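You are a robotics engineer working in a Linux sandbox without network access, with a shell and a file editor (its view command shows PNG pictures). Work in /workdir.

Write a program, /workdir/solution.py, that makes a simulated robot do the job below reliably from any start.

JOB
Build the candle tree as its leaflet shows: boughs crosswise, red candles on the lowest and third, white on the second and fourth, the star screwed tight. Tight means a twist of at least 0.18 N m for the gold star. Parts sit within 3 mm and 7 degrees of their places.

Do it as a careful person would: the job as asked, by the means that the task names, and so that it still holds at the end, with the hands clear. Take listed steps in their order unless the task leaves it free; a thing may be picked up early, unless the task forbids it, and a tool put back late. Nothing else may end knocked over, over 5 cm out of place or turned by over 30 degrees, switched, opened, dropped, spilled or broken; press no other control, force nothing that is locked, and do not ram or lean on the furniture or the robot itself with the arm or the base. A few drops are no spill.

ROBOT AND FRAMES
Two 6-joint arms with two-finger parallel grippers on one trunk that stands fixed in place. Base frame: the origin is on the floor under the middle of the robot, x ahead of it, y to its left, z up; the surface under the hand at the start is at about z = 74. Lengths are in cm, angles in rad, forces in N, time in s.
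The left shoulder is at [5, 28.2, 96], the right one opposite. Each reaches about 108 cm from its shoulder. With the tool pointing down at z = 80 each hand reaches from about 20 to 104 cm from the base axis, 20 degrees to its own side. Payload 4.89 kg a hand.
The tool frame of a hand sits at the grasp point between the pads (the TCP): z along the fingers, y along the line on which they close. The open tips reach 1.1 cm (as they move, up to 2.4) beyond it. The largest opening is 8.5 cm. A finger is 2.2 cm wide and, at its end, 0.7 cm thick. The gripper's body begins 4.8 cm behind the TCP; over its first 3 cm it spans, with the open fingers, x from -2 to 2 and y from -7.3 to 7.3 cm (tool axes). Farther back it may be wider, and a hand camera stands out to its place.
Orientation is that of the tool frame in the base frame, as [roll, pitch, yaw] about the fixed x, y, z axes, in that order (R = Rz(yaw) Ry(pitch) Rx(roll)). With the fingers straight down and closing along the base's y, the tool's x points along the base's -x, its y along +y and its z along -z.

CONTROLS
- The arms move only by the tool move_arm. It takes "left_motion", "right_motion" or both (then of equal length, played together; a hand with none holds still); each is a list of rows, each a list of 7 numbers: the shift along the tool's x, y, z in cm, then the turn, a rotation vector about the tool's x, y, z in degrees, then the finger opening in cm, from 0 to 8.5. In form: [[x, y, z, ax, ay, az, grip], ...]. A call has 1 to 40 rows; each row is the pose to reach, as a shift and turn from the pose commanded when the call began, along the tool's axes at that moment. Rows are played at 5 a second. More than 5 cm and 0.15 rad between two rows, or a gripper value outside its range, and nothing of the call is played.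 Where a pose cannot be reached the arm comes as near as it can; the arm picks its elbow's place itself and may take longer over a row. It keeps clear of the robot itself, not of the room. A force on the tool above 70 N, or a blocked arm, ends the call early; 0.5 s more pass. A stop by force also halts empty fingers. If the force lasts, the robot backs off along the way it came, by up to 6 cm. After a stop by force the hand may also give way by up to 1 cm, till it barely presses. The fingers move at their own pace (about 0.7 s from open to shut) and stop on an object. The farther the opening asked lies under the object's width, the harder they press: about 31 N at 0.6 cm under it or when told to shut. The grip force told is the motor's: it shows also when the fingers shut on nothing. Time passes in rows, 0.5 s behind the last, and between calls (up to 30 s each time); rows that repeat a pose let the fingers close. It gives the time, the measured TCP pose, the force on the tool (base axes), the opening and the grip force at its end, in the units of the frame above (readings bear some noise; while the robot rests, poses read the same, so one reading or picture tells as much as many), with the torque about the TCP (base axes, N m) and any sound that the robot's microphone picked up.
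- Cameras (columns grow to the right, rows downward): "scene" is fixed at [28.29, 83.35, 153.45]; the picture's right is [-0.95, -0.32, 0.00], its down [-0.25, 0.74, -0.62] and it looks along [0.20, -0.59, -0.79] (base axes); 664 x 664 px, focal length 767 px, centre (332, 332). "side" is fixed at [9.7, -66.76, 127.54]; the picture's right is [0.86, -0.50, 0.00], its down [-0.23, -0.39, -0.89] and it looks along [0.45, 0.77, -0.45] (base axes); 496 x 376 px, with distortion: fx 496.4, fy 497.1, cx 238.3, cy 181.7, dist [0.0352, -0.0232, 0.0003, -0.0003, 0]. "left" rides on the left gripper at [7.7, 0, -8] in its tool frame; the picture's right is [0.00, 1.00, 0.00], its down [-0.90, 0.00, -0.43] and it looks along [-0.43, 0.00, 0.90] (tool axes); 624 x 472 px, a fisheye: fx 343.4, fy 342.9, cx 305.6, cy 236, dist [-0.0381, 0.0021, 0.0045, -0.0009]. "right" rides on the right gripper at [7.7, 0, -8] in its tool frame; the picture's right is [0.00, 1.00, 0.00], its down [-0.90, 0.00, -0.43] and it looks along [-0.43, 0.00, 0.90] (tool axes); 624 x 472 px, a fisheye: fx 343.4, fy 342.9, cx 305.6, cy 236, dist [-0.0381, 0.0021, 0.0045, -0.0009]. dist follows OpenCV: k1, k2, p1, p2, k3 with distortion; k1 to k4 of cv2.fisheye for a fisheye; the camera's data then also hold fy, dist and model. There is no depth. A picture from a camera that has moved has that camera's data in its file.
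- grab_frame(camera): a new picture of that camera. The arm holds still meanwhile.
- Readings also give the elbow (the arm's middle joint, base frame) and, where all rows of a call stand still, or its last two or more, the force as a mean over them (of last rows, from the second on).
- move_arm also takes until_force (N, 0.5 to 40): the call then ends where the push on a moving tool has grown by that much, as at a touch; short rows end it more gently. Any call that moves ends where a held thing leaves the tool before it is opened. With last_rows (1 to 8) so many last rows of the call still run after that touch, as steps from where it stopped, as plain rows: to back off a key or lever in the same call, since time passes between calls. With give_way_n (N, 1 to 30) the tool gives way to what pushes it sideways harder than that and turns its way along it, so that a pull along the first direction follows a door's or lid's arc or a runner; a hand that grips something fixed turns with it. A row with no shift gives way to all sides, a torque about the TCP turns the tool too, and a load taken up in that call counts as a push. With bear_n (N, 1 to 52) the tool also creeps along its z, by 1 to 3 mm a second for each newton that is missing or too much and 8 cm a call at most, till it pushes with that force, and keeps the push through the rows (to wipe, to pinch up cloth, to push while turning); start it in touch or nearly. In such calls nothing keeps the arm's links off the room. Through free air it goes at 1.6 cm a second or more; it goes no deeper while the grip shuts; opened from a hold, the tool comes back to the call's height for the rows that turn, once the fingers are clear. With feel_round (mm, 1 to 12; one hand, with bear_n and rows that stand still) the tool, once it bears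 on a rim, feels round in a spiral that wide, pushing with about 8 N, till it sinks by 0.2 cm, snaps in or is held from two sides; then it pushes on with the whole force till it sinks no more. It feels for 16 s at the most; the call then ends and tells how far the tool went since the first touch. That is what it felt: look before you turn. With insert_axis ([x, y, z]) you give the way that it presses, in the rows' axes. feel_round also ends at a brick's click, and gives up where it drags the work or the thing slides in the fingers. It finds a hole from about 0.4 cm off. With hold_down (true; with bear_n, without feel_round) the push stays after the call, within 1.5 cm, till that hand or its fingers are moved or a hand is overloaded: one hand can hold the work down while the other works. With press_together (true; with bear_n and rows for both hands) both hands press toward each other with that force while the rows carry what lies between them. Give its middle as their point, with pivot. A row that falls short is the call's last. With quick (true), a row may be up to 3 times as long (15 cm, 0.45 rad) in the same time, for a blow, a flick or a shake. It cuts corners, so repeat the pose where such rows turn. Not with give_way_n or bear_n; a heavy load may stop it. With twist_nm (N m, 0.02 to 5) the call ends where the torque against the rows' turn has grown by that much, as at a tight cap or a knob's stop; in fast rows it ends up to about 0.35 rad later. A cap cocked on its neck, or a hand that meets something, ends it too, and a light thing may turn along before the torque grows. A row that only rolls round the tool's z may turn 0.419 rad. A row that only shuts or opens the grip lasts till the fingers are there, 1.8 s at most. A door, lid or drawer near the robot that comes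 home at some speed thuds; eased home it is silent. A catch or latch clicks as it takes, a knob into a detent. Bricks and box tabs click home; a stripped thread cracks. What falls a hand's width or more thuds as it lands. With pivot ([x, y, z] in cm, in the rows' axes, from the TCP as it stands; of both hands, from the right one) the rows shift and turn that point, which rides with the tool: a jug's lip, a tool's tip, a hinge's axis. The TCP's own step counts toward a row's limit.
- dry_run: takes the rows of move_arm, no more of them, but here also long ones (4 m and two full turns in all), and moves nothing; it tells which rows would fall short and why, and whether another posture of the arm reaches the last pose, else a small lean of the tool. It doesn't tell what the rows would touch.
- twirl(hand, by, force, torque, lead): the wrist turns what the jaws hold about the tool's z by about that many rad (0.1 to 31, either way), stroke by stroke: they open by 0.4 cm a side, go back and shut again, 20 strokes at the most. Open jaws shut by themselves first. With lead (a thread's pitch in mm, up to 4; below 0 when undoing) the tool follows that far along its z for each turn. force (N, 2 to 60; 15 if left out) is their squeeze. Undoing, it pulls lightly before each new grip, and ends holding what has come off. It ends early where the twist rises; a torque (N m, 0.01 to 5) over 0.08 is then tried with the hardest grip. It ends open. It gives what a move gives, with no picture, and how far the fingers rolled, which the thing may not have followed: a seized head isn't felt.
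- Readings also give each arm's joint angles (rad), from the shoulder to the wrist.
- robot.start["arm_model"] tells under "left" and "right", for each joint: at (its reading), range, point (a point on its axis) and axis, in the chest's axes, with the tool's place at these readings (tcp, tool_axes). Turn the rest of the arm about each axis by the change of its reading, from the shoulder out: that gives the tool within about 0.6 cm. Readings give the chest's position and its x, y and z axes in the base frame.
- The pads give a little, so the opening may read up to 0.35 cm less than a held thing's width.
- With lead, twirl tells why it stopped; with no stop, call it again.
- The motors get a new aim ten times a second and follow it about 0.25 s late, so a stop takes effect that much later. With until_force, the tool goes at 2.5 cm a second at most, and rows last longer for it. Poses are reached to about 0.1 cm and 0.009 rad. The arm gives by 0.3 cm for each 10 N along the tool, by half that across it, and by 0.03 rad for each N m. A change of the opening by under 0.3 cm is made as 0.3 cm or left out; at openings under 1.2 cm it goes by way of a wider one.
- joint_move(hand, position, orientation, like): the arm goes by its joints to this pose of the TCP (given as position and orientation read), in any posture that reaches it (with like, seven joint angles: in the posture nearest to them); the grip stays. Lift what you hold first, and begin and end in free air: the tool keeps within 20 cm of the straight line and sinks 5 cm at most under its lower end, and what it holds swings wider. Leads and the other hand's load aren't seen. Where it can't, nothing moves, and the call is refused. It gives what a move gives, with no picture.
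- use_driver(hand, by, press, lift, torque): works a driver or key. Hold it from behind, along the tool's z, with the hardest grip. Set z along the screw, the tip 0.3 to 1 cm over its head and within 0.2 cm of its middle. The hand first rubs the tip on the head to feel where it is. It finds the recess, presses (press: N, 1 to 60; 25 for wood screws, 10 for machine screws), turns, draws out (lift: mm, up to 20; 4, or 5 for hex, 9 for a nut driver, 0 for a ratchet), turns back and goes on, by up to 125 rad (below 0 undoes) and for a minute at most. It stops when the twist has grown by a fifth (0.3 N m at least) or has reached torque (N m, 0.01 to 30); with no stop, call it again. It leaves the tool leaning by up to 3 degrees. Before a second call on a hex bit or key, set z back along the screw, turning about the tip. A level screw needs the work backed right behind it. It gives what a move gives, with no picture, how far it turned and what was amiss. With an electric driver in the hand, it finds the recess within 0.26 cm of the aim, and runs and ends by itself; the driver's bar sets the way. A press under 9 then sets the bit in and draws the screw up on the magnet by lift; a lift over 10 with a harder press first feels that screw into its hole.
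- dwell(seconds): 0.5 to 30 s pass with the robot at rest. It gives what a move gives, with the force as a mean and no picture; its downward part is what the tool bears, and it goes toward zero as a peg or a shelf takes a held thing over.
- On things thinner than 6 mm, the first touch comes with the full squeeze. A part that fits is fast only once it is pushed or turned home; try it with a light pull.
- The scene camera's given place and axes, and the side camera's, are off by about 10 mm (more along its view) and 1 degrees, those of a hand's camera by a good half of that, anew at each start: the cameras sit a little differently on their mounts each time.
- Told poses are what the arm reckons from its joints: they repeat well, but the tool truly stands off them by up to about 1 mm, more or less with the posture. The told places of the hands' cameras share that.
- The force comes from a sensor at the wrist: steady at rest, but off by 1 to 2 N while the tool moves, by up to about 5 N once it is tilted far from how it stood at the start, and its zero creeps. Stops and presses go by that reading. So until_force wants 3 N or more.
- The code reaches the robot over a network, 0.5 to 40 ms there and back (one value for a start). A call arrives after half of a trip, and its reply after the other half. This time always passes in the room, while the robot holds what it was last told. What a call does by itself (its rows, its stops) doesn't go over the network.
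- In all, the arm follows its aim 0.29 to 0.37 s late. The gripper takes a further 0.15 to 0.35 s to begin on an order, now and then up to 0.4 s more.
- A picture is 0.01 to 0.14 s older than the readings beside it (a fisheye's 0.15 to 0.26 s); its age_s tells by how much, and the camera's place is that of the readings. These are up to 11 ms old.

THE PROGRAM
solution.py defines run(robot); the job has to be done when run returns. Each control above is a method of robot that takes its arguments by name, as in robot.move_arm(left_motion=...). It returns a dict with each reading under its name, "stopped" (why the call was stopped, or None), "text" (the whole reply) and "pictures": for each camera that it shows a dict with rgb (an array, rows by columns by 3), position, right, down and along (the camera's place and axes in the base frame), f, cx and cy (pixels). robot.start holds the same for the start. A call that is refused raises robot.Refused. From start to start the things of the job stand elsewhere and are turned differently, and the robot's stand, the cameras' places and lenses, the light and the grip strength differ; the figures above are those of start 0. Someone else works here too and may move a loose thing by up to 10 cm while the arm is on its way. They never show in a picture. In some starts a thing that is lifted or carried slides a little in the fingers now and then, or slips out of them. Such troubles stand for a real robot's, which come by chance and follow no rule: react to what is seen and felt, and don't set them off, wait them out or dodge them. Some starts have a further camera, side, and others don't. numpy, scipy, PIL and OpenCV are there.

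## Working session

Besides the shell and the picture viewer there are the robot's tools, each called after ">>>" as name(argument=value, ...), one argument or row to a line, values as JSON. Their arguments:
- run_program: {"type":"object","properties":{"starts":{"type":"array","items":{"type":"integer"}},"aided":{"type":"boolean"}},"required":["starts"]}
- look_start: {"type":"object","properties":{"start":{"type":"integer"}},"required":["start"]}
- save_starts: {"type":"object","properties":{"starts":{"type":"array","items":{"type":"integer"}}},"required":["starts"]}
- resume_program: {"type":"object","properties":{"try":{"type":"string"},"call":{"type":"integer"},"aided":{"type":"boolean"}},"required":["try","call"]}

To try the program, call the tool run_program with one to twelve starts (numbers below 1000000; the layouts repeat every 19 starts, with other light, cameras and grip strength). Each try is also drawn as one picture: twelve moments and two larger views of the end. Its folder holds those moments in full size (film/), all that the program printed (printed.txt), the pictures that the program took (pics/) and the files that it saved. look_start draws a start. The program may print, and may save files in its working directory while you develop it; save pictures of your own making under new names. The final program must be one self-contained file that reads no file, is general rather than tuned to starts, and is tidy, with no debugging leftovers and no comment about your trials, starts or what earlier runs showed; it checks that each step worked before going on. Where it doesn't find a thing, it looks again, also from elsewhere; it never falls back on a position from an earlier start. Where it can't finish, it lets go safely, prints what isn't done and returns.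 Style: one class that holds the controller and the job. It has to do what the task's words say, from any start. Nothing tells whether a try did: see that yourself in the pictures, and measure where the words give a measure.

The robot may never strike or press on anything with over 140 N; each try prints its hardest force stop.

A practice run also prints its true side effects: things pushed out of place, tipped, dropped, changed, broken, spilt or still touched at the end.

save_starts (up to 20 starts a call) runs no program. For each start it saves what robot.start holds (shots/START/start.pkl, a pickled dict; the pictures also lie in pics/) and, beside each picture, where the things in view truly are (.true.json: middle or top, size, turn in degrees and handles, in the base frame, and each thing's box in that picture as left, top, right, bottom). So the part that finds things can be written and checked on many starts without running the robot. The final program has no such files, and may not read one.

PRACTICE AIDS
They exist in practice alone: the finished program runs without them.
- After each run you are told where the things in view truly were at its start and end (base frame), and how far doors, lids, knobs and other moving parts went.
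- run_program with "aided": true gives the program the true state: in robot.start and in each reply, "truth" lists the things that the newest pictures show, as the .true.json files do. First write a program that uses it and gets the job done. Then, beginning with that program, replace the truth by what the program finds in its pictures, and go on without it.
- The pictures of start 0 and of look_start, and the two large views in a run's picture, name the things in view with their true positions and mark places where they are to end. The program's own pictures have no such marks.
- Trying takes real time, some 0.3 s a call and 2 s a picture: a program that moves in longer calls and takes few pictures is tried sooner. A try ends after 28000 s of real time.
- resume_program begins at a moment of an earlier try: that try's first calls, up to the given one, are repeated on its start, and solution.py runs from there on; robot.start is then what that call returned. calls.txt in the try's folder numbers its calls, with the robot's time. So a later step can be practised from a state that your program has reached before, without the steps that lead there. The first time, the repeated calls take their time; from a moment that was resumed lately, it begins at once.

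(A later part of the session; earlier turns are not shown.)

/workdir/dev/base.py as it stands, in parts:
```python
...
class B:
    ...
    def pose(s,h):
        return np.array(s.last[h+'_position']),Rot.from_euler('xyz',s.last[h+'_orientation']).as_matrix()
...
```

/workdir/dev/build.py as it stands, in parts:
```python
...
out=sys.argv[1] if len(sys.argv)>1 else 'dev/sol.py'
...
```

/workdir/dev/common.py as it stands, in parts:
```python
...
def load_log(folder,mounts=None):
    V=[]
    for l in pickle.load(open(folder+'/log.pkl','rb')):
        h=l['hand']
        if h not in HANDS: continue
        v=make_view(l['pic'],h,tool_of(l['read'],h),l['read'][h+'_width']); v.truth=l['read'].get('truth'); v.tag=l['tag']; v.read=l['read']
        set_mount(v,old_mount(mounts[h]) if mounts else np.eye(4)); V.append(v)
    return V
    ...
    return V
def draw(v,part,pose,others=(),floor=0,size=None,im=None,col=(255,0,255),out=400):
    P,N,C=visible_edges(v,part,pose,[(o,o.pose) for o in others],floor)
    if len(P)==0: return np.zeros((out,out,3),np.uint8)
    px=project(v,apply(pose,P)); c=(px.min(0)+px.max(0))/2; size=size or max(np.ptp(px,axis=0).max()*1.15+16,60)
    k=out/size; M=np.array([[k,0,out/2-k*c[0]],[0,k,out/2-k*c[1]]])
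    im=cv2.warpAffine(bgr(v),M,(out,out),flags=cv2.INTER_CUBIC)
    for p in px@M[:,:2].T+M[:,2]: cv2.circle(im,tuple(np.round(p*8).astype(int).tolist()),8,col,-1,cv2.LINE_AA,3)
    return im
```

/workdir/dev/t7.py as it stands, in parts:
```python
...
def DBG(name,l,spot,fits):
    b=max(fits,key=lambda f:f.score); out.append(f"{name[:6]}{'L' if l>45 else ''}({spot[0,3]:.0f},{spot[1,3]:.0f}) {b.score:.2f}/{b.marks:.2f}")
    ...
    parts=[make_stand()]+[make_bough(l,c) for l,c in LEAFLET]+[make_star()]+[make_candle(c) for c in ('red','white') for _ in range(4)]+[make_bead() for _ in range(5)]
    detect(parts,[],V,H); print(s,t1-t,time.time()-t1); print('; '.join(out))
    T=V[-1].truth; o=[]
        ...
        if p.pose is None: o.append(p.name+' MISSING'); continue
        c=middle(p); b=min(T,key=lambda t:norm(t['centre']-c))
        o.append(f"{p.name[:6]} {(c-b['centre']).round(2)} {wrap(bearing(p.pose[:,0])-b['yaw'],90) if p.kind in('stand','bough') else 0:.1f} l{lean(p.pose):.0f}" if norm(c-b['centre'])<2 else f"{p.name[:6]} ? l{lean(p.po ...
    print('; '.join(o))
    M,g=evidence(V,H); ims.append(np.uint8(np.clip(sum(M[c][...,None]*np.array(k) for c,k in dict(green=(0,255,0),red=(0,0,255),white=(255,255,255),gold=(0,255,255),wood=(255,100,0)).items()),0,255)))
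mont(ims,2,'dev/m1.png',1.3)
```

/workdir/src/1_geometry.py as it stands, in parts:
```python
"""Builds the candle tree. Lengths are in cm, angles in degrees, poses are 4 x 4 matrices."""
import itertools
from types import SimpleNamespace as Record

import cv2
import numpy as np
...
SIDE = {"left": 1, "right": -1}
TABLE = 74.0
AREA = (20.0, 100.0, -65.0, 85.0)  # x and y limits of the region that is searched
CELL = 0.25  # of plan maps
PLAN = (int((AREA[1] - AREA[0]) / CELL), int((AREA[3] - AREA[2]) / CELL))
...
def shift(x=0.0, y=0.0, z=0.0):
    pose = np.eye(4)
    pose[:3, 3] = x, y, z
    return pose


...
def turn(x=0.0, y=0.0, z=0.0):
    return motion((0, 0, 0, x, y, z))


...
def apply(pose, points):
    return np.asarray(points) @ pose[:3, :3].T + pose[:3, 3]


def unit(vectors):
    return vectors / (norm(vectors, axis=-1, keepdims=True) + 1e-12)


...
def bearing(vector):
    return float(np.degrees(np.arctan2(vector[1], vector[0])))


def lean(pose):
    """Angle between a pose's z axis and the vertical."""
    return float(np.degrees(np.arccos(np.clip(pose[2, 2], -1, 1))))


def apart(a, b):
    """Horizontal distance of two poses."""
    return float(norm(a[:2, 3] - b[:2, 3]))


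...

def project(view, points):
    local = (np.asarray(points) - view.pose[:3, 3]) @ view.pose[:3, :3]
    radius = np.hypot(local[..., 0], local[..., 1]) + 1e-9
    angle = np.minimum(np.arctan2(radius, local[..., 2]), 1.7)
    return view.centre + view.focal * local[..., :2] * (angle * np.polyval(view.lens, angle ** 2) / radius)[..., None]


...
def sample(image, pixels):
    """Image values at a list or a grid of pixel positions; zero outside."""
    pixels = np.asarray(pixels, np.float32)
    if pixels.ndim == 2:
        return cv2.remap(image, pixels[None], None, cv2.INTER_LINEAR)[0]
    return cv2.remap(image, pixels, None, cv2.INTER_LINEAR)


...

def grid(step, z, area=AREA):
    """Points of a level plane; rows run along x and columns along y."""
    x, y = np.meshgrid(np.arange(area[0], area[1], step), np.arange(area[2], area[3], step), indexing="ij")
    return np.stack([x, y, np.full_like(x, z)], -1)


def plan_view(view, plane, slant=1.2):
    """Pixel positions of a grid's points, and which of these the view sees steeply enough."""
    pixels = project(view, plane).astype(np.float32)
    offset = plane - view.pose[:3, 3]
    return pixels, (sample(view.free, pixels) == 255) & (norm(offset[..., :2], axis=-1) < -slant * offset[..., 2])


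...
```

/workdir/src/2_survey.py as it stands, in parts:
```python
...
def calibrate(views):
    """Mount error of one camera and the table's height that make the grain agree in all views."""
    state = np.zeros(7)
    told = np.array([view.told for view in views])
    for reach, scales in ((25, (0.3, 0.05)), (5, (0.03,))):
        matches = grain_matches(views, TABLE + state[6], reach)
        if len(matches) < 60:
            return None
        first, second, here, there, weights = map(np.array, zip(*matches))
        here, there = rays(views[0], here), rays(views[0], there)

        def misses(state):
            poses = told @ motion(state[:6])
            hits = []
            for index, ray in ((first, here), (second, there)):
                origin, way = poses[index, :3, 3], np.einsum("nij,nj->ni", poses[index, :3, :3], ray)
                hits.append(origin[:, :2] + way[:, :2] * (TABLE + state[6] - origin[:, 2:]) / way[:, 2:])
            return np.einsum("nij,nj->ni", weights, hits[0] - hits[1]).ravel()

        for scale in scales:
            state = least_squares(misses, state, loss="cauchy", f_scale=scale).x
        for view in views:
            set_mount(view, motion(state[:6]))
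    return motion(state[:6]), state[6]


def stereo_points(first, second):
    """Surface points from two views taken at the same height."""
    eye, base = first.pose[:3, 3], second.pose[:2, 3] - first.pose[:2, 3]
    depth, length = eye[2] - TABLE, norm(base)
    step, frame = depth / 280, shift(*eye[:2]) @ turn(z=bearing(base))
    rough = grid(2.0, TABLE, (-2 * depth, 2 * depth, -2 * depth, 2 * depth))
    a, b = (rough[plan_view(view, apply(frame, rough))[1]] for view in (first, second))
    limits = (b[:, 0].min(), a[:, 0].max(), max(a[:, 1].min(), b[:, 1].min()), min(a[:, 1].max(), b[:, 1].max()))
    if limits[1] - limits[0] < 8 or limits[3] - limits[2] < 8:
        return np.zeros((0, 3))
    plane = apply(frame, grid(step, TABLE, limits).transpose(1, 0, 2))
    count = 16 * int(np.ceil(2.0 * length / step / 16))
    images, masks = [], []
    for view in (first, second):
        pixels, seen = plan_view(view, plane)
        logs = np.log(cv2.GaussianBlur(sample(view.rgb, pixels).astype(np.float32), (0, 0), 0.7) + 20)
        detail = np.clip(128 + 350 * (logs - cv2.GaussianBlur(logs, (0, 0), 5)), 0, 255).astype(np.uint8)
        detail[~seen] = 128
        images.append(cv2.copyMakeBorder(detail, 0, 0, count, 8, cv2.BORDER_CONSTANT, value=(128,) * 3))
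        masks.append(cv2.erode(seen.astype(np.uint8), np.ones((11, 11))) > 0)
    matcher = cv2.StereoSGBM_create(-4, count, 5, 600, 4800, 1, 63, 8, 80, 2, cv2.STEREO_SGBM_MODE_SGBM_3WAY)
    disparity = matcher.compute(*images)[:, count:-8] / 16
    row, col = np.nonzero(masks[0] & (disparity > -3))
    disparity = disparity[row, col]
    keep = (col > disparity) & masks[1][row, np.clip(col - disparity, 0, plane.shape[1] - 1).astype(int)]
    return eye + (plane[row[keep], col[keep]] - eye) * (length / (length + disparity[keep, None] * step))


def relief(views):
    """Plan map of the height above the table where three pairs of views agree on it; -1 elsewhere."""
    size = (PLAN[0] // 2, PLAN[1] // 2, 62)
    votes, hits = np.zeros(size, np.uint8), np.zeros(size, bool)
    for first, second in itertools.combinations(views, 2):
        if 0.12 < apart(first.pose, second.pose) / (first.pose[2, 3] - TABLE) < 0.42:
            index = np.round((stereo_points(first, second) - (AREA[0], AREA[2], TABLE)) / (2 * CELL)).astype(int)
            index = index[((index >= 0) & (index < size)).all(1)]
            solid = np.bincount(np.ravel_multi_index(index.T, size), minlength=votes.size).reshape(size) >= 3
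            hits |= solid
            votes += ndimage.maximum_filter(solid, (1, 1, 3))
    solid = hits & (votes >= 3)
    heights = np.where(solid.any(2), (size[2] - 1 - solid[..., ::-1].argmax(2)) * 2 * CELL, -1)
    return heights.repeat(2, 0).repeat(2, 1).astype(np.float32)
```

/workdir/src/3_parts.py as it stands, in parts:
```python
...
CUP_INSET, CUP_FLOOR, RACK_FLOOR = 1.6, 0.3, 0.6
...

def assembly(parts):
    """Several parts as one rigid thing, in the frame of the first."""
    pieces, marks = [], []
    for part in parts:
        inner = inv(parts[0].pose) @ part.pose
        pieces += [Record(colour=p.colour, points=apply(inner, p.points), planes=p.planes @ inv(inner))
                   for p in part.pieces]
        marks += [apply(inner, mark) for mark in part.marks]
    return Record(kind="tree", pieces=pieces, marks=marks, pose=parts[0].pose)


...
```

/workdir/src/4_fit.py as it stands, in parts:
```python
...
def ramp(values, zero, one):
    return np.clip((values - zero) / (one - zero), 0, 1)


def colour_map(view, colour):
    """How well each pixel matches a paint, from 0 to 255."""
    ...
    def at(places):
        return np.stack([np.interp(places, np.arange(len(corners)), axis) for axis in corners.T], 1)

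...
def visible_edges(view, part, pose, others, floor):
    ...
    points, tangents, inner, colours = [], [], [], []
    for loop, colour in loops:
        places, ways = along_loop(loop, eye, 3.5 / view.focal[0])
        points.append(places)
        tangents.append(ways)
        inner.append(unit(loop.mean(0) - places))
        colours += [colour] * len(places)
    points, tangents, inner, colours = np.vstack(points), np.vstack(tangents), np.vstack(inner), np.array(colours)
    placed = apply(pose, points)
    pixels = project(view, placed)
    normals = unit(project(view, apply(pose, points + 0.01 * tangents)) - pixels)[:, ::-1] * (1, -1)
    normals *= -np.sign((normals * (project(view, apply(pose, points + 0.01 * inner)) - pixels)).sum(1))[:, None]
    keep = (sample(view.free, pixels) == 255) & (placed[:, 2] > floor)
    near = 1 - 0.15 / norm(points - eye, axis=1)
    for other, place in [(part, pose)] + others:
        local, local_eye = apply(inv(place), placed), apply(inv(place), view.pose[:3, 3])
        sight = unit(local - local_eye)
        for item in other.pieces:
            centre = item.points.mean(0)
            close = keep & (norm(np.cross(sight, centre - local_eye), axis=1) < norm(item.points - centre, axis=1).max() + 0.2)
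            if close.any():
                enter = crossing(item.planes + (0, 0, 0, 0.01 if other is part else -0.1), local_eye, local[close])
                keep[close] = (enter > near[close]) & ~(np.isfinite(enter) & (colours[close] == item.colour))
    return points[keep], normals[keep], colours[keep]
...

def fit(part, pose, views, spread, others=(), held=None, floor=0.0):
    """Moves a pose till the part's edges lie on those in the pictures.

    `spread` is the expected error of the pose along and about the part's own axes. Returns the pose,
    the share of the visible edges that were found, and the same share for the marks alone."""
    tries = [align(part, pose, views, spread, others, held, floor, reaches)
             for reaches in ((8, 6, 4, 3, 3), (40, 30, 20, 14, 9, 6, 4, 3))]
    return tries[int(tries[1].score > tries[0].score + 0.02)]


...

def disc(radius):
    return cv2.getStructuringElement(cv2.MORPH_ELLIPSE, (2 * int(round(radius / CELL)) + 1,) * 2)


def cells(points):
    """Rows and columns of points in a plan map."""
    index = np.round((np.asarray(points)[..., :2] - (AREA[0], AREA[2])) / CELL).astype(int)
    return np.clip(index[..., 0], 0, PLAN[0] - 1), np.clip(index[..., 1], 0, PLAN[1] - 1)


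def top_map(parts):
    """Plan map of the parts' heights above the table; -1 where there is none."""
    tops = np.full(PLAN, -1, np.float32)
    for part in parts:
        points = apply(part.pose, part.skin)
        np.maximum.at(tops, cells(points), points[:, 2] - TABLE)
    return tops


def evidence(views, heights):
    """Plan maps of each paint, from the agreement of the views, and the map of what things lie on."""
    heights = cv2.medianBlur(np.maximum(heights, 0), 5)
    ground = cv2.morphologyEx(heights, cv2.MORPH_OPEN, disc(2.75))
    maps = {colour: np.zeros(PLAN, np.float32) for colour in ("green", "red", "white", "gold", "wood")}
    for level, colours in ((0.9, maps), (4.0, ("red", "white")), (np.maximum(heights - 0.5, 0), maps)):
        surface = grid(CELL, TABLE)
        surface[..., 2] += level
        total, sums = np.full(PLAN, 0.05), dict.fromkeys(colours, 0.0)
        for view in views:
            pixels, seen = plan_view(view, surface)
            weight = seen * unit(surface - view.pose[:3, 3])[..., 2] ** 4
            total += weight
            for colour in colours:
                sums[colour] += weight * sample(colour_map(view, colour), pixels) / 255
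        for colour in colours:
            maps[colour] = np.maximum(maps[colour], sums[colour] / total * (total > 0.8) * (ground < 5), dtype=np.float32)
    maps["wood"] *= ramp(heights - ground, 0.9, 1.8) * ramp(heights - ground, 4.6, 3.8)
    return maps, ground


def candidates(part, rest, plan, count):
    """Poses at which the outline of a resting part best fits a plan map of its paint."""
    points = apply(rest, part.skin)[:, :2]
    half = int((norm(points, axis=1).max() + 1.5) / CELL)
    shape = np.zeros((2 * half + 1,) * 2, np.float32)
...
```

View /workdir/dev/m1.png

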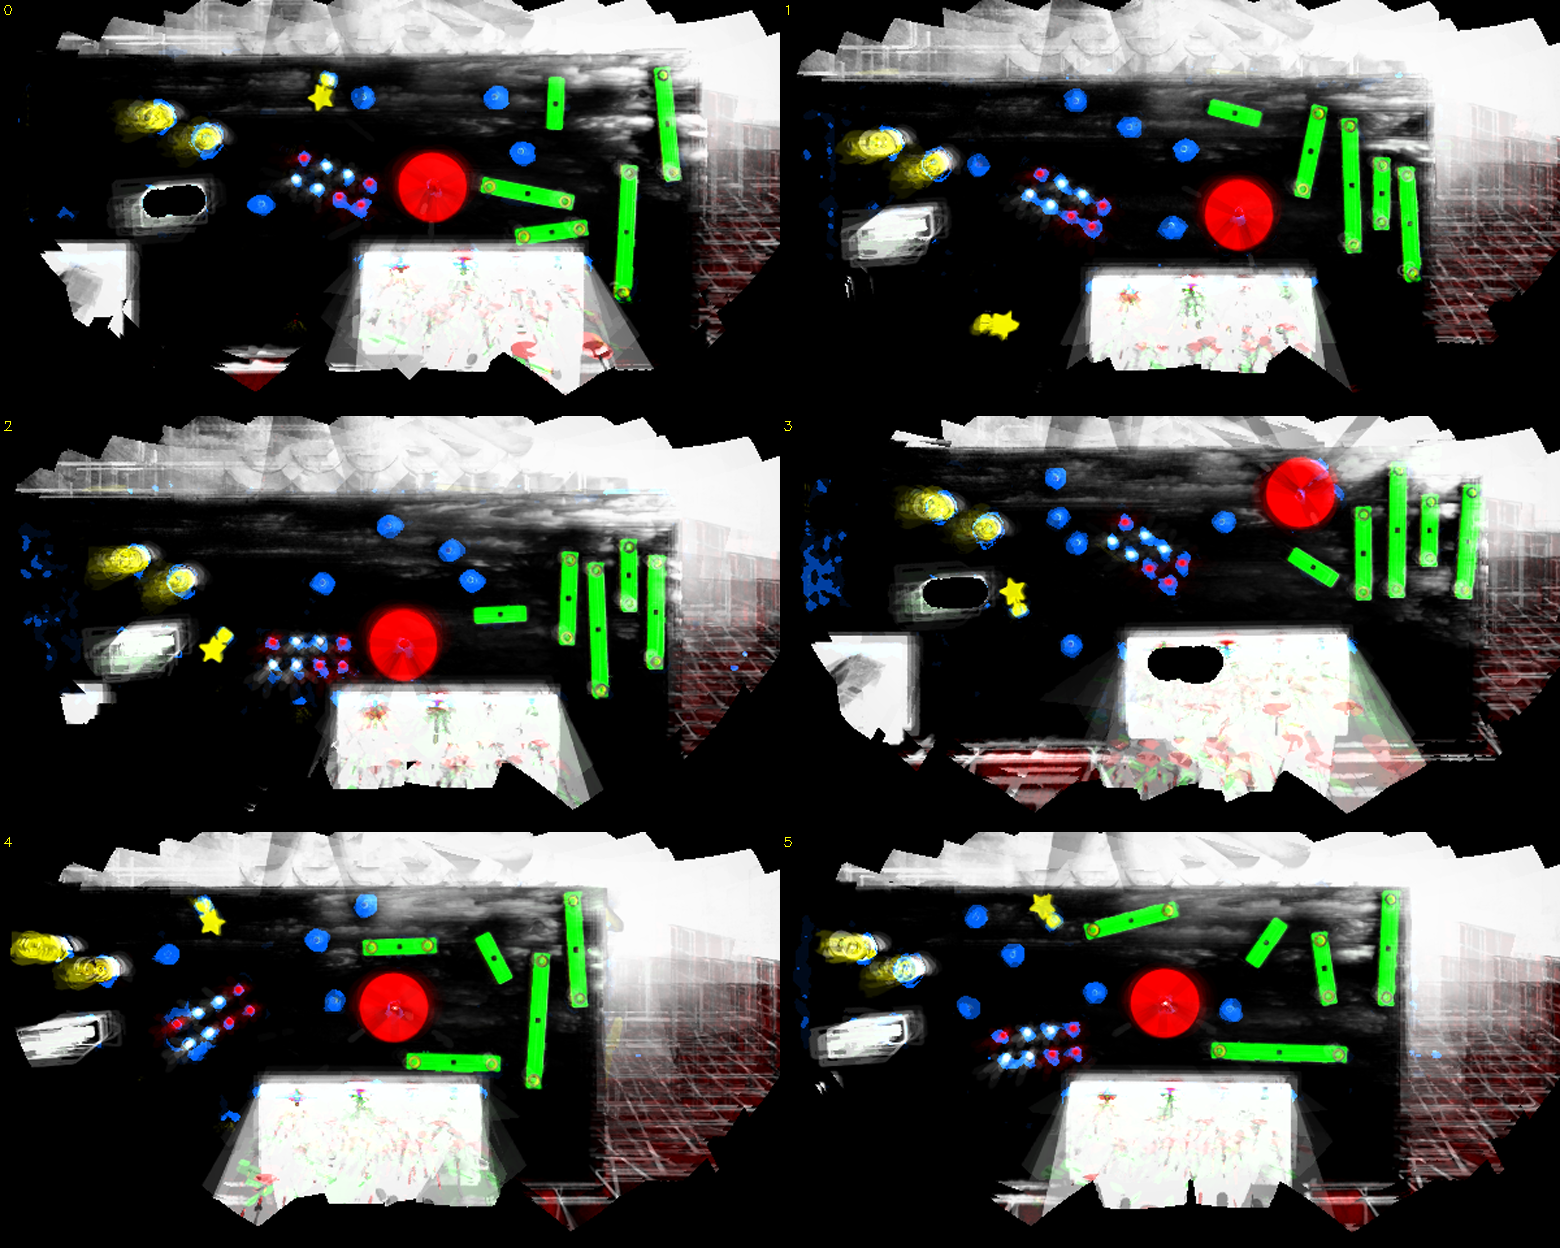

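```bash
cd /workdir && python - <<'E'
import re
s=open('src/1_geometry.py').read()
s=s.replace('''"""Builds the candle tree. Lengths are in cm, angles in degrees, poses are 4 x 4 matrices."""''','''"""Builds the candle tree.

Lengths are in cm, angles in degrees and poses are 4 x 4 matrices. Places are in the robot's base
frame, except that heights count from the table's top.
"""''').replace('TABLE = 74.0\n','TABLE = 74.0  # above the floor, until it has been measured\n')
s=s.replace('''def project(view, points):
    local = (np.asarray(points) - view.pose[:3, 3]) @ view.pose[:3, :3]
    radius = np.hypot(local[..., 0], local[..., 1]) + 1e-9
    angle = np.minimum(np.arctan2(radius, local[..., 2]), 1.7)
    return view.centre + view.focal * local[..., :2] * (angle * np.polyval(view.lens, angle ** 2) / radius)[..., None]
''','''def project(view, points):
    local = (np.asarray(points) - view.pose[:3, 3]) @ view.pose[:3, :3]
    radius = np.hypot(local[..., 0], local[..., 1]) + 1e-9
    angle = np.minimum(np.arctan2(radius, local[..., 2]), 1.7)
    return view.centre + view.focal * local[..., :2] * (angle * np.polyval(view.lens, angle ** 2) / radius)[..., None]
''')
s=s.replace('def grid(step, z, area=AREA):','def grid(step, z=0.0, area=AREA):')
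open('src/1_geometry.py','w').write(s)

s=open('src/2_survey.py').read()
s=s.replace('TABLE + state[6]','state[6]').replace('eye[2] - TABLE','eye[2]').replace('(first.pose[2, 3] - TABLE)','first.pose[2, 3]').replace('TABLE','0')
s+='''

def disc(radius):
    return cv2.getStructuringElement(cv2.MORPH_ELLIPSE, (2 * int(round(radius / CELL)) + 1,) * 2)


def filled(heights):
    """A relief without stray specks. What is hidden behind a tall thing counts as rising further."""
    known = cv2.morphologyEx((heights >= 0).astype(np.uint8), cv2.MORPH_OPEN, np.ones((5, 5))) > 0
    distance, nearest = ndimage.distance_transform_edt(~known, return_indices=True)
    heights = cv2.medianBlur(np.maximum(heights[tuple(nearest)], 0), 5)
    heights = np.minimum(heights, np.maximum(cv2.morphologyEx(heights, cv2.MORPH_OPEN, disc(1)), 7))
    return np.minimum(heights + (heights > 7) * distance * CELL, 30).astype(np.float32)
'''
open('src/2_survey.py','w').write(s)

s=open('src/4_fit.py').read()
s=s[:s.index('def disc')]+'''def cells(points):
    """Rows and columns of points in a plan map."""
    index = np.round((np.asarray(points)[..., :2] - (AREA[0], AREA[2])) / CELL).astype(int)
    return np.clip(index[..., 0], 0, PLAN[0] - 1), np.clip(index[..., 1], 0, PLAN[1] - 1)


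def top_map(parts):
    """Plan map of the parts' heights; far below the table where there is none."""
    tops = np.full(PLAN, -99, np.float32)
    for part in parts:
        points = apply(part.pose, part.skin)
        np.maximum.at(tops, cells(points), points[:, 2].astype(np.float32))
    return tops


def evidence(views, measured):
    """Plan maps of each paint, from the agreement of the views, and the map of what things lie on."""
    heights = filled(measured)
    ground = cv2.morphologyEx(heights, cv2.MORPH_OPEN, disc(2.75))
    tall = cv2.dilate(cv2.erode(heights, disc(1.75)), disc(4)) > 7.5
    rows, cols = np.nonzero((cv2.dilate(measured, disc(3)) >= 0) & ~tall)
    padding = -len(rows) % 100 + 100
    rows, cols = np.pad(rows, (0, padding)).reshape(100, -1), np.pad(cols, (0, padding)).reshape(100, -1)
    maps = {colour: np.zeros(PLAN, np.float32) for colour in ("green", "red", "white", "gold", "wood")}
    for level, colours in ((0.9, maps), (4.0, ("red", "white")), (heights[rows, cols] - 0.5, maps)):
        surface = grid(CELL)[rows, cols]
        surface[..., 2] = level
        total, sums = np.full(rows.shape, 0.05), dict.fromkeys(colours, 0.0)
        for view in views:
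            pixels, seen = plan_view(view, surface)
            weight = seen * np.square(unit(surface - view.pose[:3, 3])[..., 2]) ** 2
            total += weight
            for colour in colours:
                sums[colour] += weight * sample(colour_map(view, colour), pixels) / 255
        for colour in colours:
            maps[colour][rows, cols] = np.maximum(maps[colour][rows, cols], sums[colour] / total * (total > 0.8))
    maps["wood"] *= ramp(heights - ground, 0.9, 1.8) * ramp(heights - ground, 4.6, 3.8)
    maps["white"] *= cv2.dilate(heights, disc(0.5)) > 1.2
    return maps, ground


def candidates(part, rest, plan, count):
    """Spots at which the outline of a resting part best fits a plan map of its paint."""
    points = apply(rest, part.skin)[:, :2]
    half = int((norm(points, axis=1).max() + 1.5) / CELL)
    shape = np.zeros((2 * half + 1,) * 2, np.float32)
    shape[tuple((np.round(points / CELL).astype(int) + half).T)] = 1
    border = cv2.dilate(shape, disc(1.25)) - cv2.dilate(shape, disc(0.5))
    template = shape / shape.sum() - 0.7 * border / border.sum()
    period = 360 if lean(rest) > 45 else 180 if part.kind in ("bough", "star") else 1
    best, best_yaw = np.zeros(PLAN, np.float32), np.zeros(PLAN)
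    for yaw in range(0, period, 3 if part.kind == "bough" else 12):
        turned = cv2.warpAffine(template, cv2.getRotationMatrix2D((half, half), yaw, 1), template.shape)
        match = cv2.filter2D(plan, -1, turned, borderType=cv2.BORDER_CONSTANT)
        best_yaw[match > best] = yaw
        best = np.maximum(best, match)
    spots = []
    while len(spots) < count and best.max() > 0.25:
        row, col = np.unravel_index(best.argmax(), PLAN)
        spots.append(shift(AREA[0] + row * CELL, AREA[2] + col * CELL) @ turn(z=best_yaw[row, col]))
        best[cv2.dilate(top_map([placed(part, spots[-1] @ rest)]), disc(1.5)) > 0] = 0
    return spots


def nearest_views(views, point, count):
    seeing = [view for view in views if sample(view.free, project(view, [point]))[0] == 255]
    return sorted(seeing, key=lambda view: norm(view.pose[:3, 3] - point))[:count]


def believable(part, result, expected=False):
    """Whether a fit shows the part. Less is asked where it is expected than in a search."""
    ease = 0.7 if expected else 1.0
    marked = part.kind == "bough" or (part.kind == "bead" and lean(result.pose) < 45)
    return (result.score > ease * (0.72 if part.colour in ("red", "green") else 0.55)
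            and (result.marks > ease * 0.78 or not marked))


def measure_loose(part, pose, views, others):
    """Fits a loose part. One that lies flat, or stands upright, is taken to do so exactly."""
    standing = part.kind == "candle" and lean(pose) < 45
    floor = pose[2, 3] + 1.5 if standing else -1
    free = fit(part, pose, views, (0.7, 0.7, 0.7, 6, 6, 6), others, floor=floor)
    foot = RACK_FLOOR if standing and free.pose[2, 3] > RACK_FLOOR / 2 else 0
    if lean(free.pose) < 12 and abs(free.pose[2, 3] - foot) < 0.6:
        level = shift(*middle(placed(part, free.pose))[:2], foot) @ turn(z=bearing(free.pose[:, 0]))
        flat = fit(part, level, views, (0.5, 0.5, 0.005, 0.01, 0.01, 4), others, floor=floor)
        if flat.score > free.score - 0.1:
            return flat
    return free


def detect(wanted, known, views, heights):
    """Gives a pose to each of the wanted parts that the views show, apart from the known parts."""
    maps, ground = evidence(views, heights)
    known = list(known)
    for name in dict.fromkeys(part.name for part in wanted):
        missing = [part for part in wanted if part.name == name]
        model = missing[0]
        for rest in model.rests:
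            if not missing:
                break
            lying = lean(rest) > 45
            yaws = {"stand": (0, 30, 60), "bead": range(0, 180, 20) if lying else (0,),
                    "candle": (0, 180) if lying else (0,)}.get(model.kind, (0,))
            taken = cv2.dilate(top_map(known), disc(0.5)) > 0
            results = []
            for spot in candidates(model, rest, maps[model.colour] * ~taken, len(missing) + 3):
                under = ground[cells(spot[:3, 3])]
                lifts = [RACK_FLOOR] if model.kind == "candle" and not lying else [0] + [under - 0.3] * int(under > 1.2)
                near = nearest_views(views, spot[:3, 3] + (0, 0, 2), 5)
                others = [part for part in known if apart(part.pose, spot) < 20]
                fits = [measure_loose(model, shift(z=lift) @ spot @ turn(z=yaw) @ rest, near, others)
                        for lift in lifts for yaw in yaws]
                DBG("cand", name, lying, spot[:2, 3], max((round(f.score, 2), round(f.marks, 2)) for f in fits))
                results += [result for result in fits if believable(model, result)]
            for result in sorted(results, key=lambda result: -result.score):
                centre = middle(placed(model, result.pose))
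                if missing and all(norm(centre - middle(part)) > 2.5 for part in known if part.colour == model.colour):
                    missing[0].pose = result.pose
                    known.append(missing.pop(0))
'''
s=s.replace('held=None, floor=0.0)','held=None, floor=-1.0)').replace('''    placed = apply(pose, points)
    pixels = project(view, placed)''','''    world = apply(pose, points)
    pixels = project(view, world)''').replace('(placed[:, 2] > floor)','(world[:, 2] > floor)').replace('apply(inv(place), placed)','apply(inv(place), world)')
open('src/4_fit.py','w').write(s)
s=open('src/3_parts.py').read()
s=s[:s.index('def assembly')]+'''def placed(part, pose):
    """A copy of the part at another pose."""
    return Record(**{**vars(part), "pose": pose})


def middle(part):
    return apply(part.pose, (0, 0, part.skin[:, 2].max() / 2))
'''
open('src/3_parts.py','w').write(s)
s=open('dev/common.py').read()
s=s.replace("v.truth=l['read'].get('truth');","v.told=shift(z=-74)@v.told; v.tool=shift(z=-74)@v.tool; v.truth=l['read'].get('truth');").replace('floor=0,size','floor=-1,size')
open('dev/common.py','w').write(s)
s=open('dev/t7.py').read()
s=s[:s.index('def DBG')]+"def DBG(_,name,l,spot,b): out.append(f\"{name[:5]}{'L' if l else ''} {b[0]:.2f}/{b[1]:.2f}\")\n"+s[s.index('sol.DBG'):]
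s=s.replace("c=middle(p);","c=middle(p)+(0,0,74);").replace("print('; '.join(o))","print([x for x in o if 'MISS' in x or '?' in x])")
open('dev/t7.py','w').write(s)
E
python dev/t7.py 11 15 16 18
```

```text
11 7.183546543121338 16.680856466293335
stand 0.90/0.00; 26 cm 0.91/0.99; 26 cm 0.67/0.55; 26 cm 0.54/0.38; 26 cm 0.35/0.12; 22 cm 0.90/0.96; 22 cm 0.62/0.46; 22 cm 0.44/0.23; 22 cm 0.48/0.46; 18 cm 0.92/0.99; 18 cm 0.52/0.45; 18 cm 0.45/0.37; 18 cm 0.17/0.26; 14 cm 0.85/0.98; 14 cm 0.47/0.28; 10 cm 0.95/0.91; 10 cm 0.39/0.36; starL 0.84/0.57; starL 0.35/0.49; starL 0.39/0.40; red c 0.99/0.00; red c 0.99/0.00; red c 0.98/0.00; red c 0.99/0.00; red c 0.61/0.00; red c 0.59/0.00; red c 0.59/0.00; white 0.13/0.00; white 0.32/0.00; white 0.24/0.00; white 0.86/0.00; white 0.33/0.00; white 0.28/0.00; white 0.87/0.00; whiteL 0.31/0.00; whiteL 0.22/0.00; whiteL 0.21/0.00; whiteL 0.45/0.00; whiteL 0.54/0.00; bead 0.78/1.00; bead 0.77/1.00; bead 0.83/1.00; bead 0.85/1.00; bead 0.83/1.00; bead 0.51/0.68; bead 0.61/0.71; bead 0.27/0.21
['10 cm  ? l0', 'star ? l97', 'white candle MISSING', 'white candle MISSING', 'bead ? l0', 'bead ? l0']
15 6.982738256454468 17.708933115005493
stand 0.94/0.00; 26 cm 0.89/0.99; 26 cm 0.65/0.47; 26 cm 0.49/0.31; 26 cm 0.59/0.68; 22 cm 0.90/0.91; 22 cm 0.59/0.36; 22 cm 0.58/0.52; 22 cm 0.37/0.08; 18 cm 0.89/0.99; 18 cm 0.53/0.44; 18 cm 0.43/0.17; 18 cm 0.27/0.13; 14 cm 0.90/0.98; 14 cm 0.47/0.30; 14 cm 0.35/0.26; 10 cm 0.94/0.91; 10 cm 0.37/0.28; starL 0.84/0.92; starL 0.33/0.00; starL 0.30/0.00; red c 1.00/0.00; red c 0.98/0.00; red c 0.99/0.00; red c 0.95/0.00; red c 0.34/0.00; red c 0.04/0.00; red c 0.20/0.00; white 0.19/0.00; white 0.22/0.00; white 0.20/0.00; white 0.32/0.00; white 0.83/0.00; white 0.81/0.00; white 0.43/0.00; whiteL 0.66/0.00;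 whiteL 0.50/0.00; whiteL 0.56/0.00; whiteL 0.51/0.00; whiteL 0.64/0.00; bead 0.84/1.00; bead 0.82/1.00; bead 0.76/1.00; bead 0.81/1.00; bead 0.81/1.00; bead 0.34/0.43; bead 0.33/0.55; bead 0.56/0.66
['10 cm  ? l0', 'star ? l96', 'white  ? l91', 'white  ? l91', 'bead ? l0', 'bead ? l0']
16 6.849720239639282 15.580954313278198
stand 0.96/0.00; 26 cm 0.91/0.99; 26 cm 0.70/0.52; 26 cm 0.64/0.41; 26 cm 0.51/0.53; 22 cm 0.94/0.99; 22 cm 0.66/0.42; 22 cm 0.54/0.53; 22 cm 0.43/0.11; 18 cm 0.95/0.99; 18 cm 0.60/0.41; 18 cm 0.41/0.04; 18 cm 0.28/0.08; 14 cm 0.92/1.00; 14 cm 0.49/0.32; 14 cm 0.31/0.21; 10 cm 0.95/0.92; 10 cm 0.39/0.27; starL 0.87/0.00; starL 0.33/0.00; starL 0.34/0.00; starL 0.37/0.49; red c 0.95/0.00; red c 0.98/0.00; red c 0.99/0.00; red c 0.98/0.00; red c 0.36/0.00; red c 0.51/0.00; white 0.14/0.00; white 0.89/0.00; white 0.91/0.00; white 0.95/0.00; white 0.88/0.00; white 0.20/0.00; white 0.26/0.00; bead 0.83/1.00; bead 0.78/1.00; bead 0.81/1.00; bead 0.91/1.00; bead 0.78/1.00; bead 0.50/0.66; bead 0.28/0.55; bead 0.45/0.64
['10 cm  ? l0', 'star ? l96', 'bead ? l0', 'bead ? l0']
18 7.195923328399658 17.397677421569824
stand 0.92/0.00; 26 cm 0.95/0.97; 26 cm 0.74/0.47; 26 cm 0.54/0.33; 26 cm 0.56/0.70; 22 cm 0.95/0.99; 22 cm 0.65/0.40; 22 cm 0.59/0.50; 22 cm 0.39/0.30; 18 cm 0.94/0.99; 18 cm 0.59/0.38; 18 cm 0.44/0.01; 18 cm 0.34/0.09; 14 cm 0.94/0.98; 14 cm 0.48/0.32; 14 cm 0.28/0.21; 10 cm 0.96/0.92; 10 cm 0.36/0.29; 10 cm 0.20/0.05; starL 0.69/0.75; starL 0.25/0.00; starL 0.26/0.47; red c 0.99/0.00; red c 0.94/0.00; red c 0.96/0.00; red c 1.00/0.00; red c 0.36/0.00; red c 0.46/0.00; red c 0.49/0.00; white 0.36/0.00; white 0.26/0.00; white 0.17/0.00; white 0.07/0.00; white 0.35/0.00; white 0.12/0.00; white 0.93/0.00; whiteL 0.47/0.00; whiteL 0.19/0.00; whiteL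 0.16/0.00; whiteL 0.55/0.00; whiteL 0.42/0.00; whiteL 0.45/0.00; bead 0.80/0.98; bead 0.74/1.00; bead 0.75/0.98; bead 0.84/0.98; bead 0.84/1.00; bead 0.33/0.28; bead 0.28/0.50; bead 0.31/0.43
['10 cm  ? l0', 'star ? l96', 'white  ? l89', 'white candle MISSING', 'white candle MISSING', 'bead ? l0', 'bead ? l0']
```

```bash
cd /workdir && python - <<'E'
s=open('src/4_fit.py').read()
s=s.replace('''def evidence(views, measured):
    """Plan maps of each paint, from the agreement of the views, and the map of what things lie on."""
    heights = filled(measured)
    ground = cv2.morphologyEx(heights, cv2.MORPH_OPEN, disc(2.75))
    tall = cv2.dilate(cv2.erode(heights, disc(1.75)), disc(4)) > 7.5
    rows, cols = np.nonzero((cv2.dilate(measured, disc(3)) >= 0) & ~tall)
''','''def evidence(views, heights, region):
    """Plan maps of how well the views agree that there is a surface with each paint."""
    rows, cols = np.nonzero(region)
''').replace('''    maps["wood"] *= ramp(heights - ground, 0.9, 1.8) * ramp(heights - ground, 4.6, 3.8)
    maps["white"] *= cv2.dilate(heights, disc(0.5)) > 1.2
    return maps, ground
''','''    return maps
''').replace('def candidates(part, rest, plan, count):','def candidates(part, rest, plan, allowed, count):').replace('- 0.7 * border /','- border /').replace('''    spots = []
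    while len(spots) < count and best.max() > 0.25:''','''    spots = []
    best *= allowed
    while len(spots) < count and best.max() > 0.2:''').replace('''def detect(wanted, known, views, heights):''','''def detect(wanted, known, views, measured):''').replace('''    maps, ground = evidence(views, heights)
''','''    heights = filled(measured)
    ground = cv2.morphologyEx(heights, cv2.MORPH_OPEN, disc(2.75))
    maps = evidence(views, heights, cv2.dilate(measured, disc(5)) >= 0)
    maps["wood"] *= ramp(heights - ground, 0.9, 1.8) * ramp(heights - ground, 4.6, 3.8)
    low = (cv2.dilate(measured, disc(1)) >= 0) & (cv2.dilate(cv2.erode(heights, disc(1.75)), disc(3.5)) < 8)
''').replace('''            for spot in candidates(model, rest, maps[model.colour] * ~taken, len(missing) + 3):''','''            allowed = low & (cv2.dilate(heights, disc(0.5)) >= (3 if model.kind == "candle" and not lying else 0))
            for spot in candidates(model, rest, maps[model.colour] * ~taken, allowed, len(missing) + 3):''')
open('src/4_fit.py','w').write(s)
s=open('dev/t7.py').read()
s=s.replace("M,g=evidence(V,H)","M=evidence(V,filled(H),H>-2); M['wood']*=0").replace("print('; '.join(out))","print('; '.join(o for o in out if o[0] in 'wb'))")
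open('dev/t7.py','w').write(s)
E
python dev/t7.py 11 15 16 18 4 9
```

```text
11 6.946726322174072 15.277161359786987
white 0.86/0.00; white 0.87/0.00; white 0.86/0.00; white 0.90/0.00; white 0.26/0.00; white 0.25/0.00; white 0.21/0.00; bead 0.78/1.00; bead 0.83/1.00; bead 0.77/1.00; bead 0.85/1.00; bead 0.83/1.00; bead 0.27/0.19; bead 0.51/0.68; bead 0.61/0.71
['10 cm  ? l0', 'star ? l97', 'bead ? l0', 'bead ? l0']
15 7.388197422027588 17.019851207733154
white 0.83/0.00; white 0.81/0.00; white 0.77/0.00; white 0.82/0.00; white 0.22/0.00; white 0.32/0.00; white 0.28/0.00; bead 0.84/1.00; bead 0.82/1.00; bead 0.76/1.00; bead 0.81/1.00; bead 0.81/1.00; bead 0.54/0.68; bead 0.22/0.38; bead 0.25/0.05
['10 cm  ? l0', 'star ? l96', 'bead ? l0', 'bead ? l0']
16 7.200879335403442 17.072258472442627
white 0.89/0.00; white 0.91/0.00; white 0.88/0.00; white 0.95/0.00; white 0.21/0.00; white 0.28/0.00; white 0.39/0.00; bead 0.83/1.00; bead 0.78/1.00; bead 0.91/1.00; bead 0.81/1.00; bead 0.78/1.00; bead 0.50/0.66; bead 0.26/0.51; bead 0.45/0.55
['10 cm  ? l0', 'star ? l96', 'bead ? l0', 'bead ? l0']
18 7.548626899719238 16.64061975479126
white 0.93/0.00; white 0.82/0.00; white 0.85/0.00; white 0.67/0.00; white 0.20/0.00; white 0.19/0.00; white 0.57/0.00; bead 0.80/0.98; bead 0.74/1.00; bead 0.75/0.98; bead 0.84/0.98; bead 0.83/1.00; bead 0.22/0.15; bead 0.41/0.59; bead 0.19/0.03
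['10 cm  ? l0', 'star ? l96', 'bead ? l0', 'bead ? l0']
4 6.924391031265259 25.92204260826111
white 0.81/0.00; white 0.86/0.00; white 0.83/0.00; white 0.79/0.00; white 0.37/0.00; white 0.19/0.00; white 0.49/0.00; bead 0.87/1.00; bead 0.89/1.00; bead 0.82/1.00; bead 0.82/1.00; bead 0.52/0.57; bead 0.25/0.13; bead 0.28/0.22; bead 0.36/0.20; beadL 0.60/0.00; beadL 0.43/0.00; beadL 0.50/0.00; beadL 0.38/0.27
['10 cm  ? l0', 'star ? l95', 'bead ? l0', 'bead ? l83']
9 7.410320997238159 20.053519248962402
white 0.90/0.00; white 0.83/0.00; white 0.78/0.00; white 0.81/0.00; white 0.24/0.00; white 0.27/0.00; white 0.58/0.00; bead 0.87/1.00; bead 0.83/0.99; bead 0.84/1.00; bead 0.78/1.00; bead 0.84/1.00; bead 0.43/0.54; bead 0.39/0.31; bead 0.27/0.27
['10 cm  ? l0', 'star MISSING', 'bead ? l0', 'bead ? l0']
```

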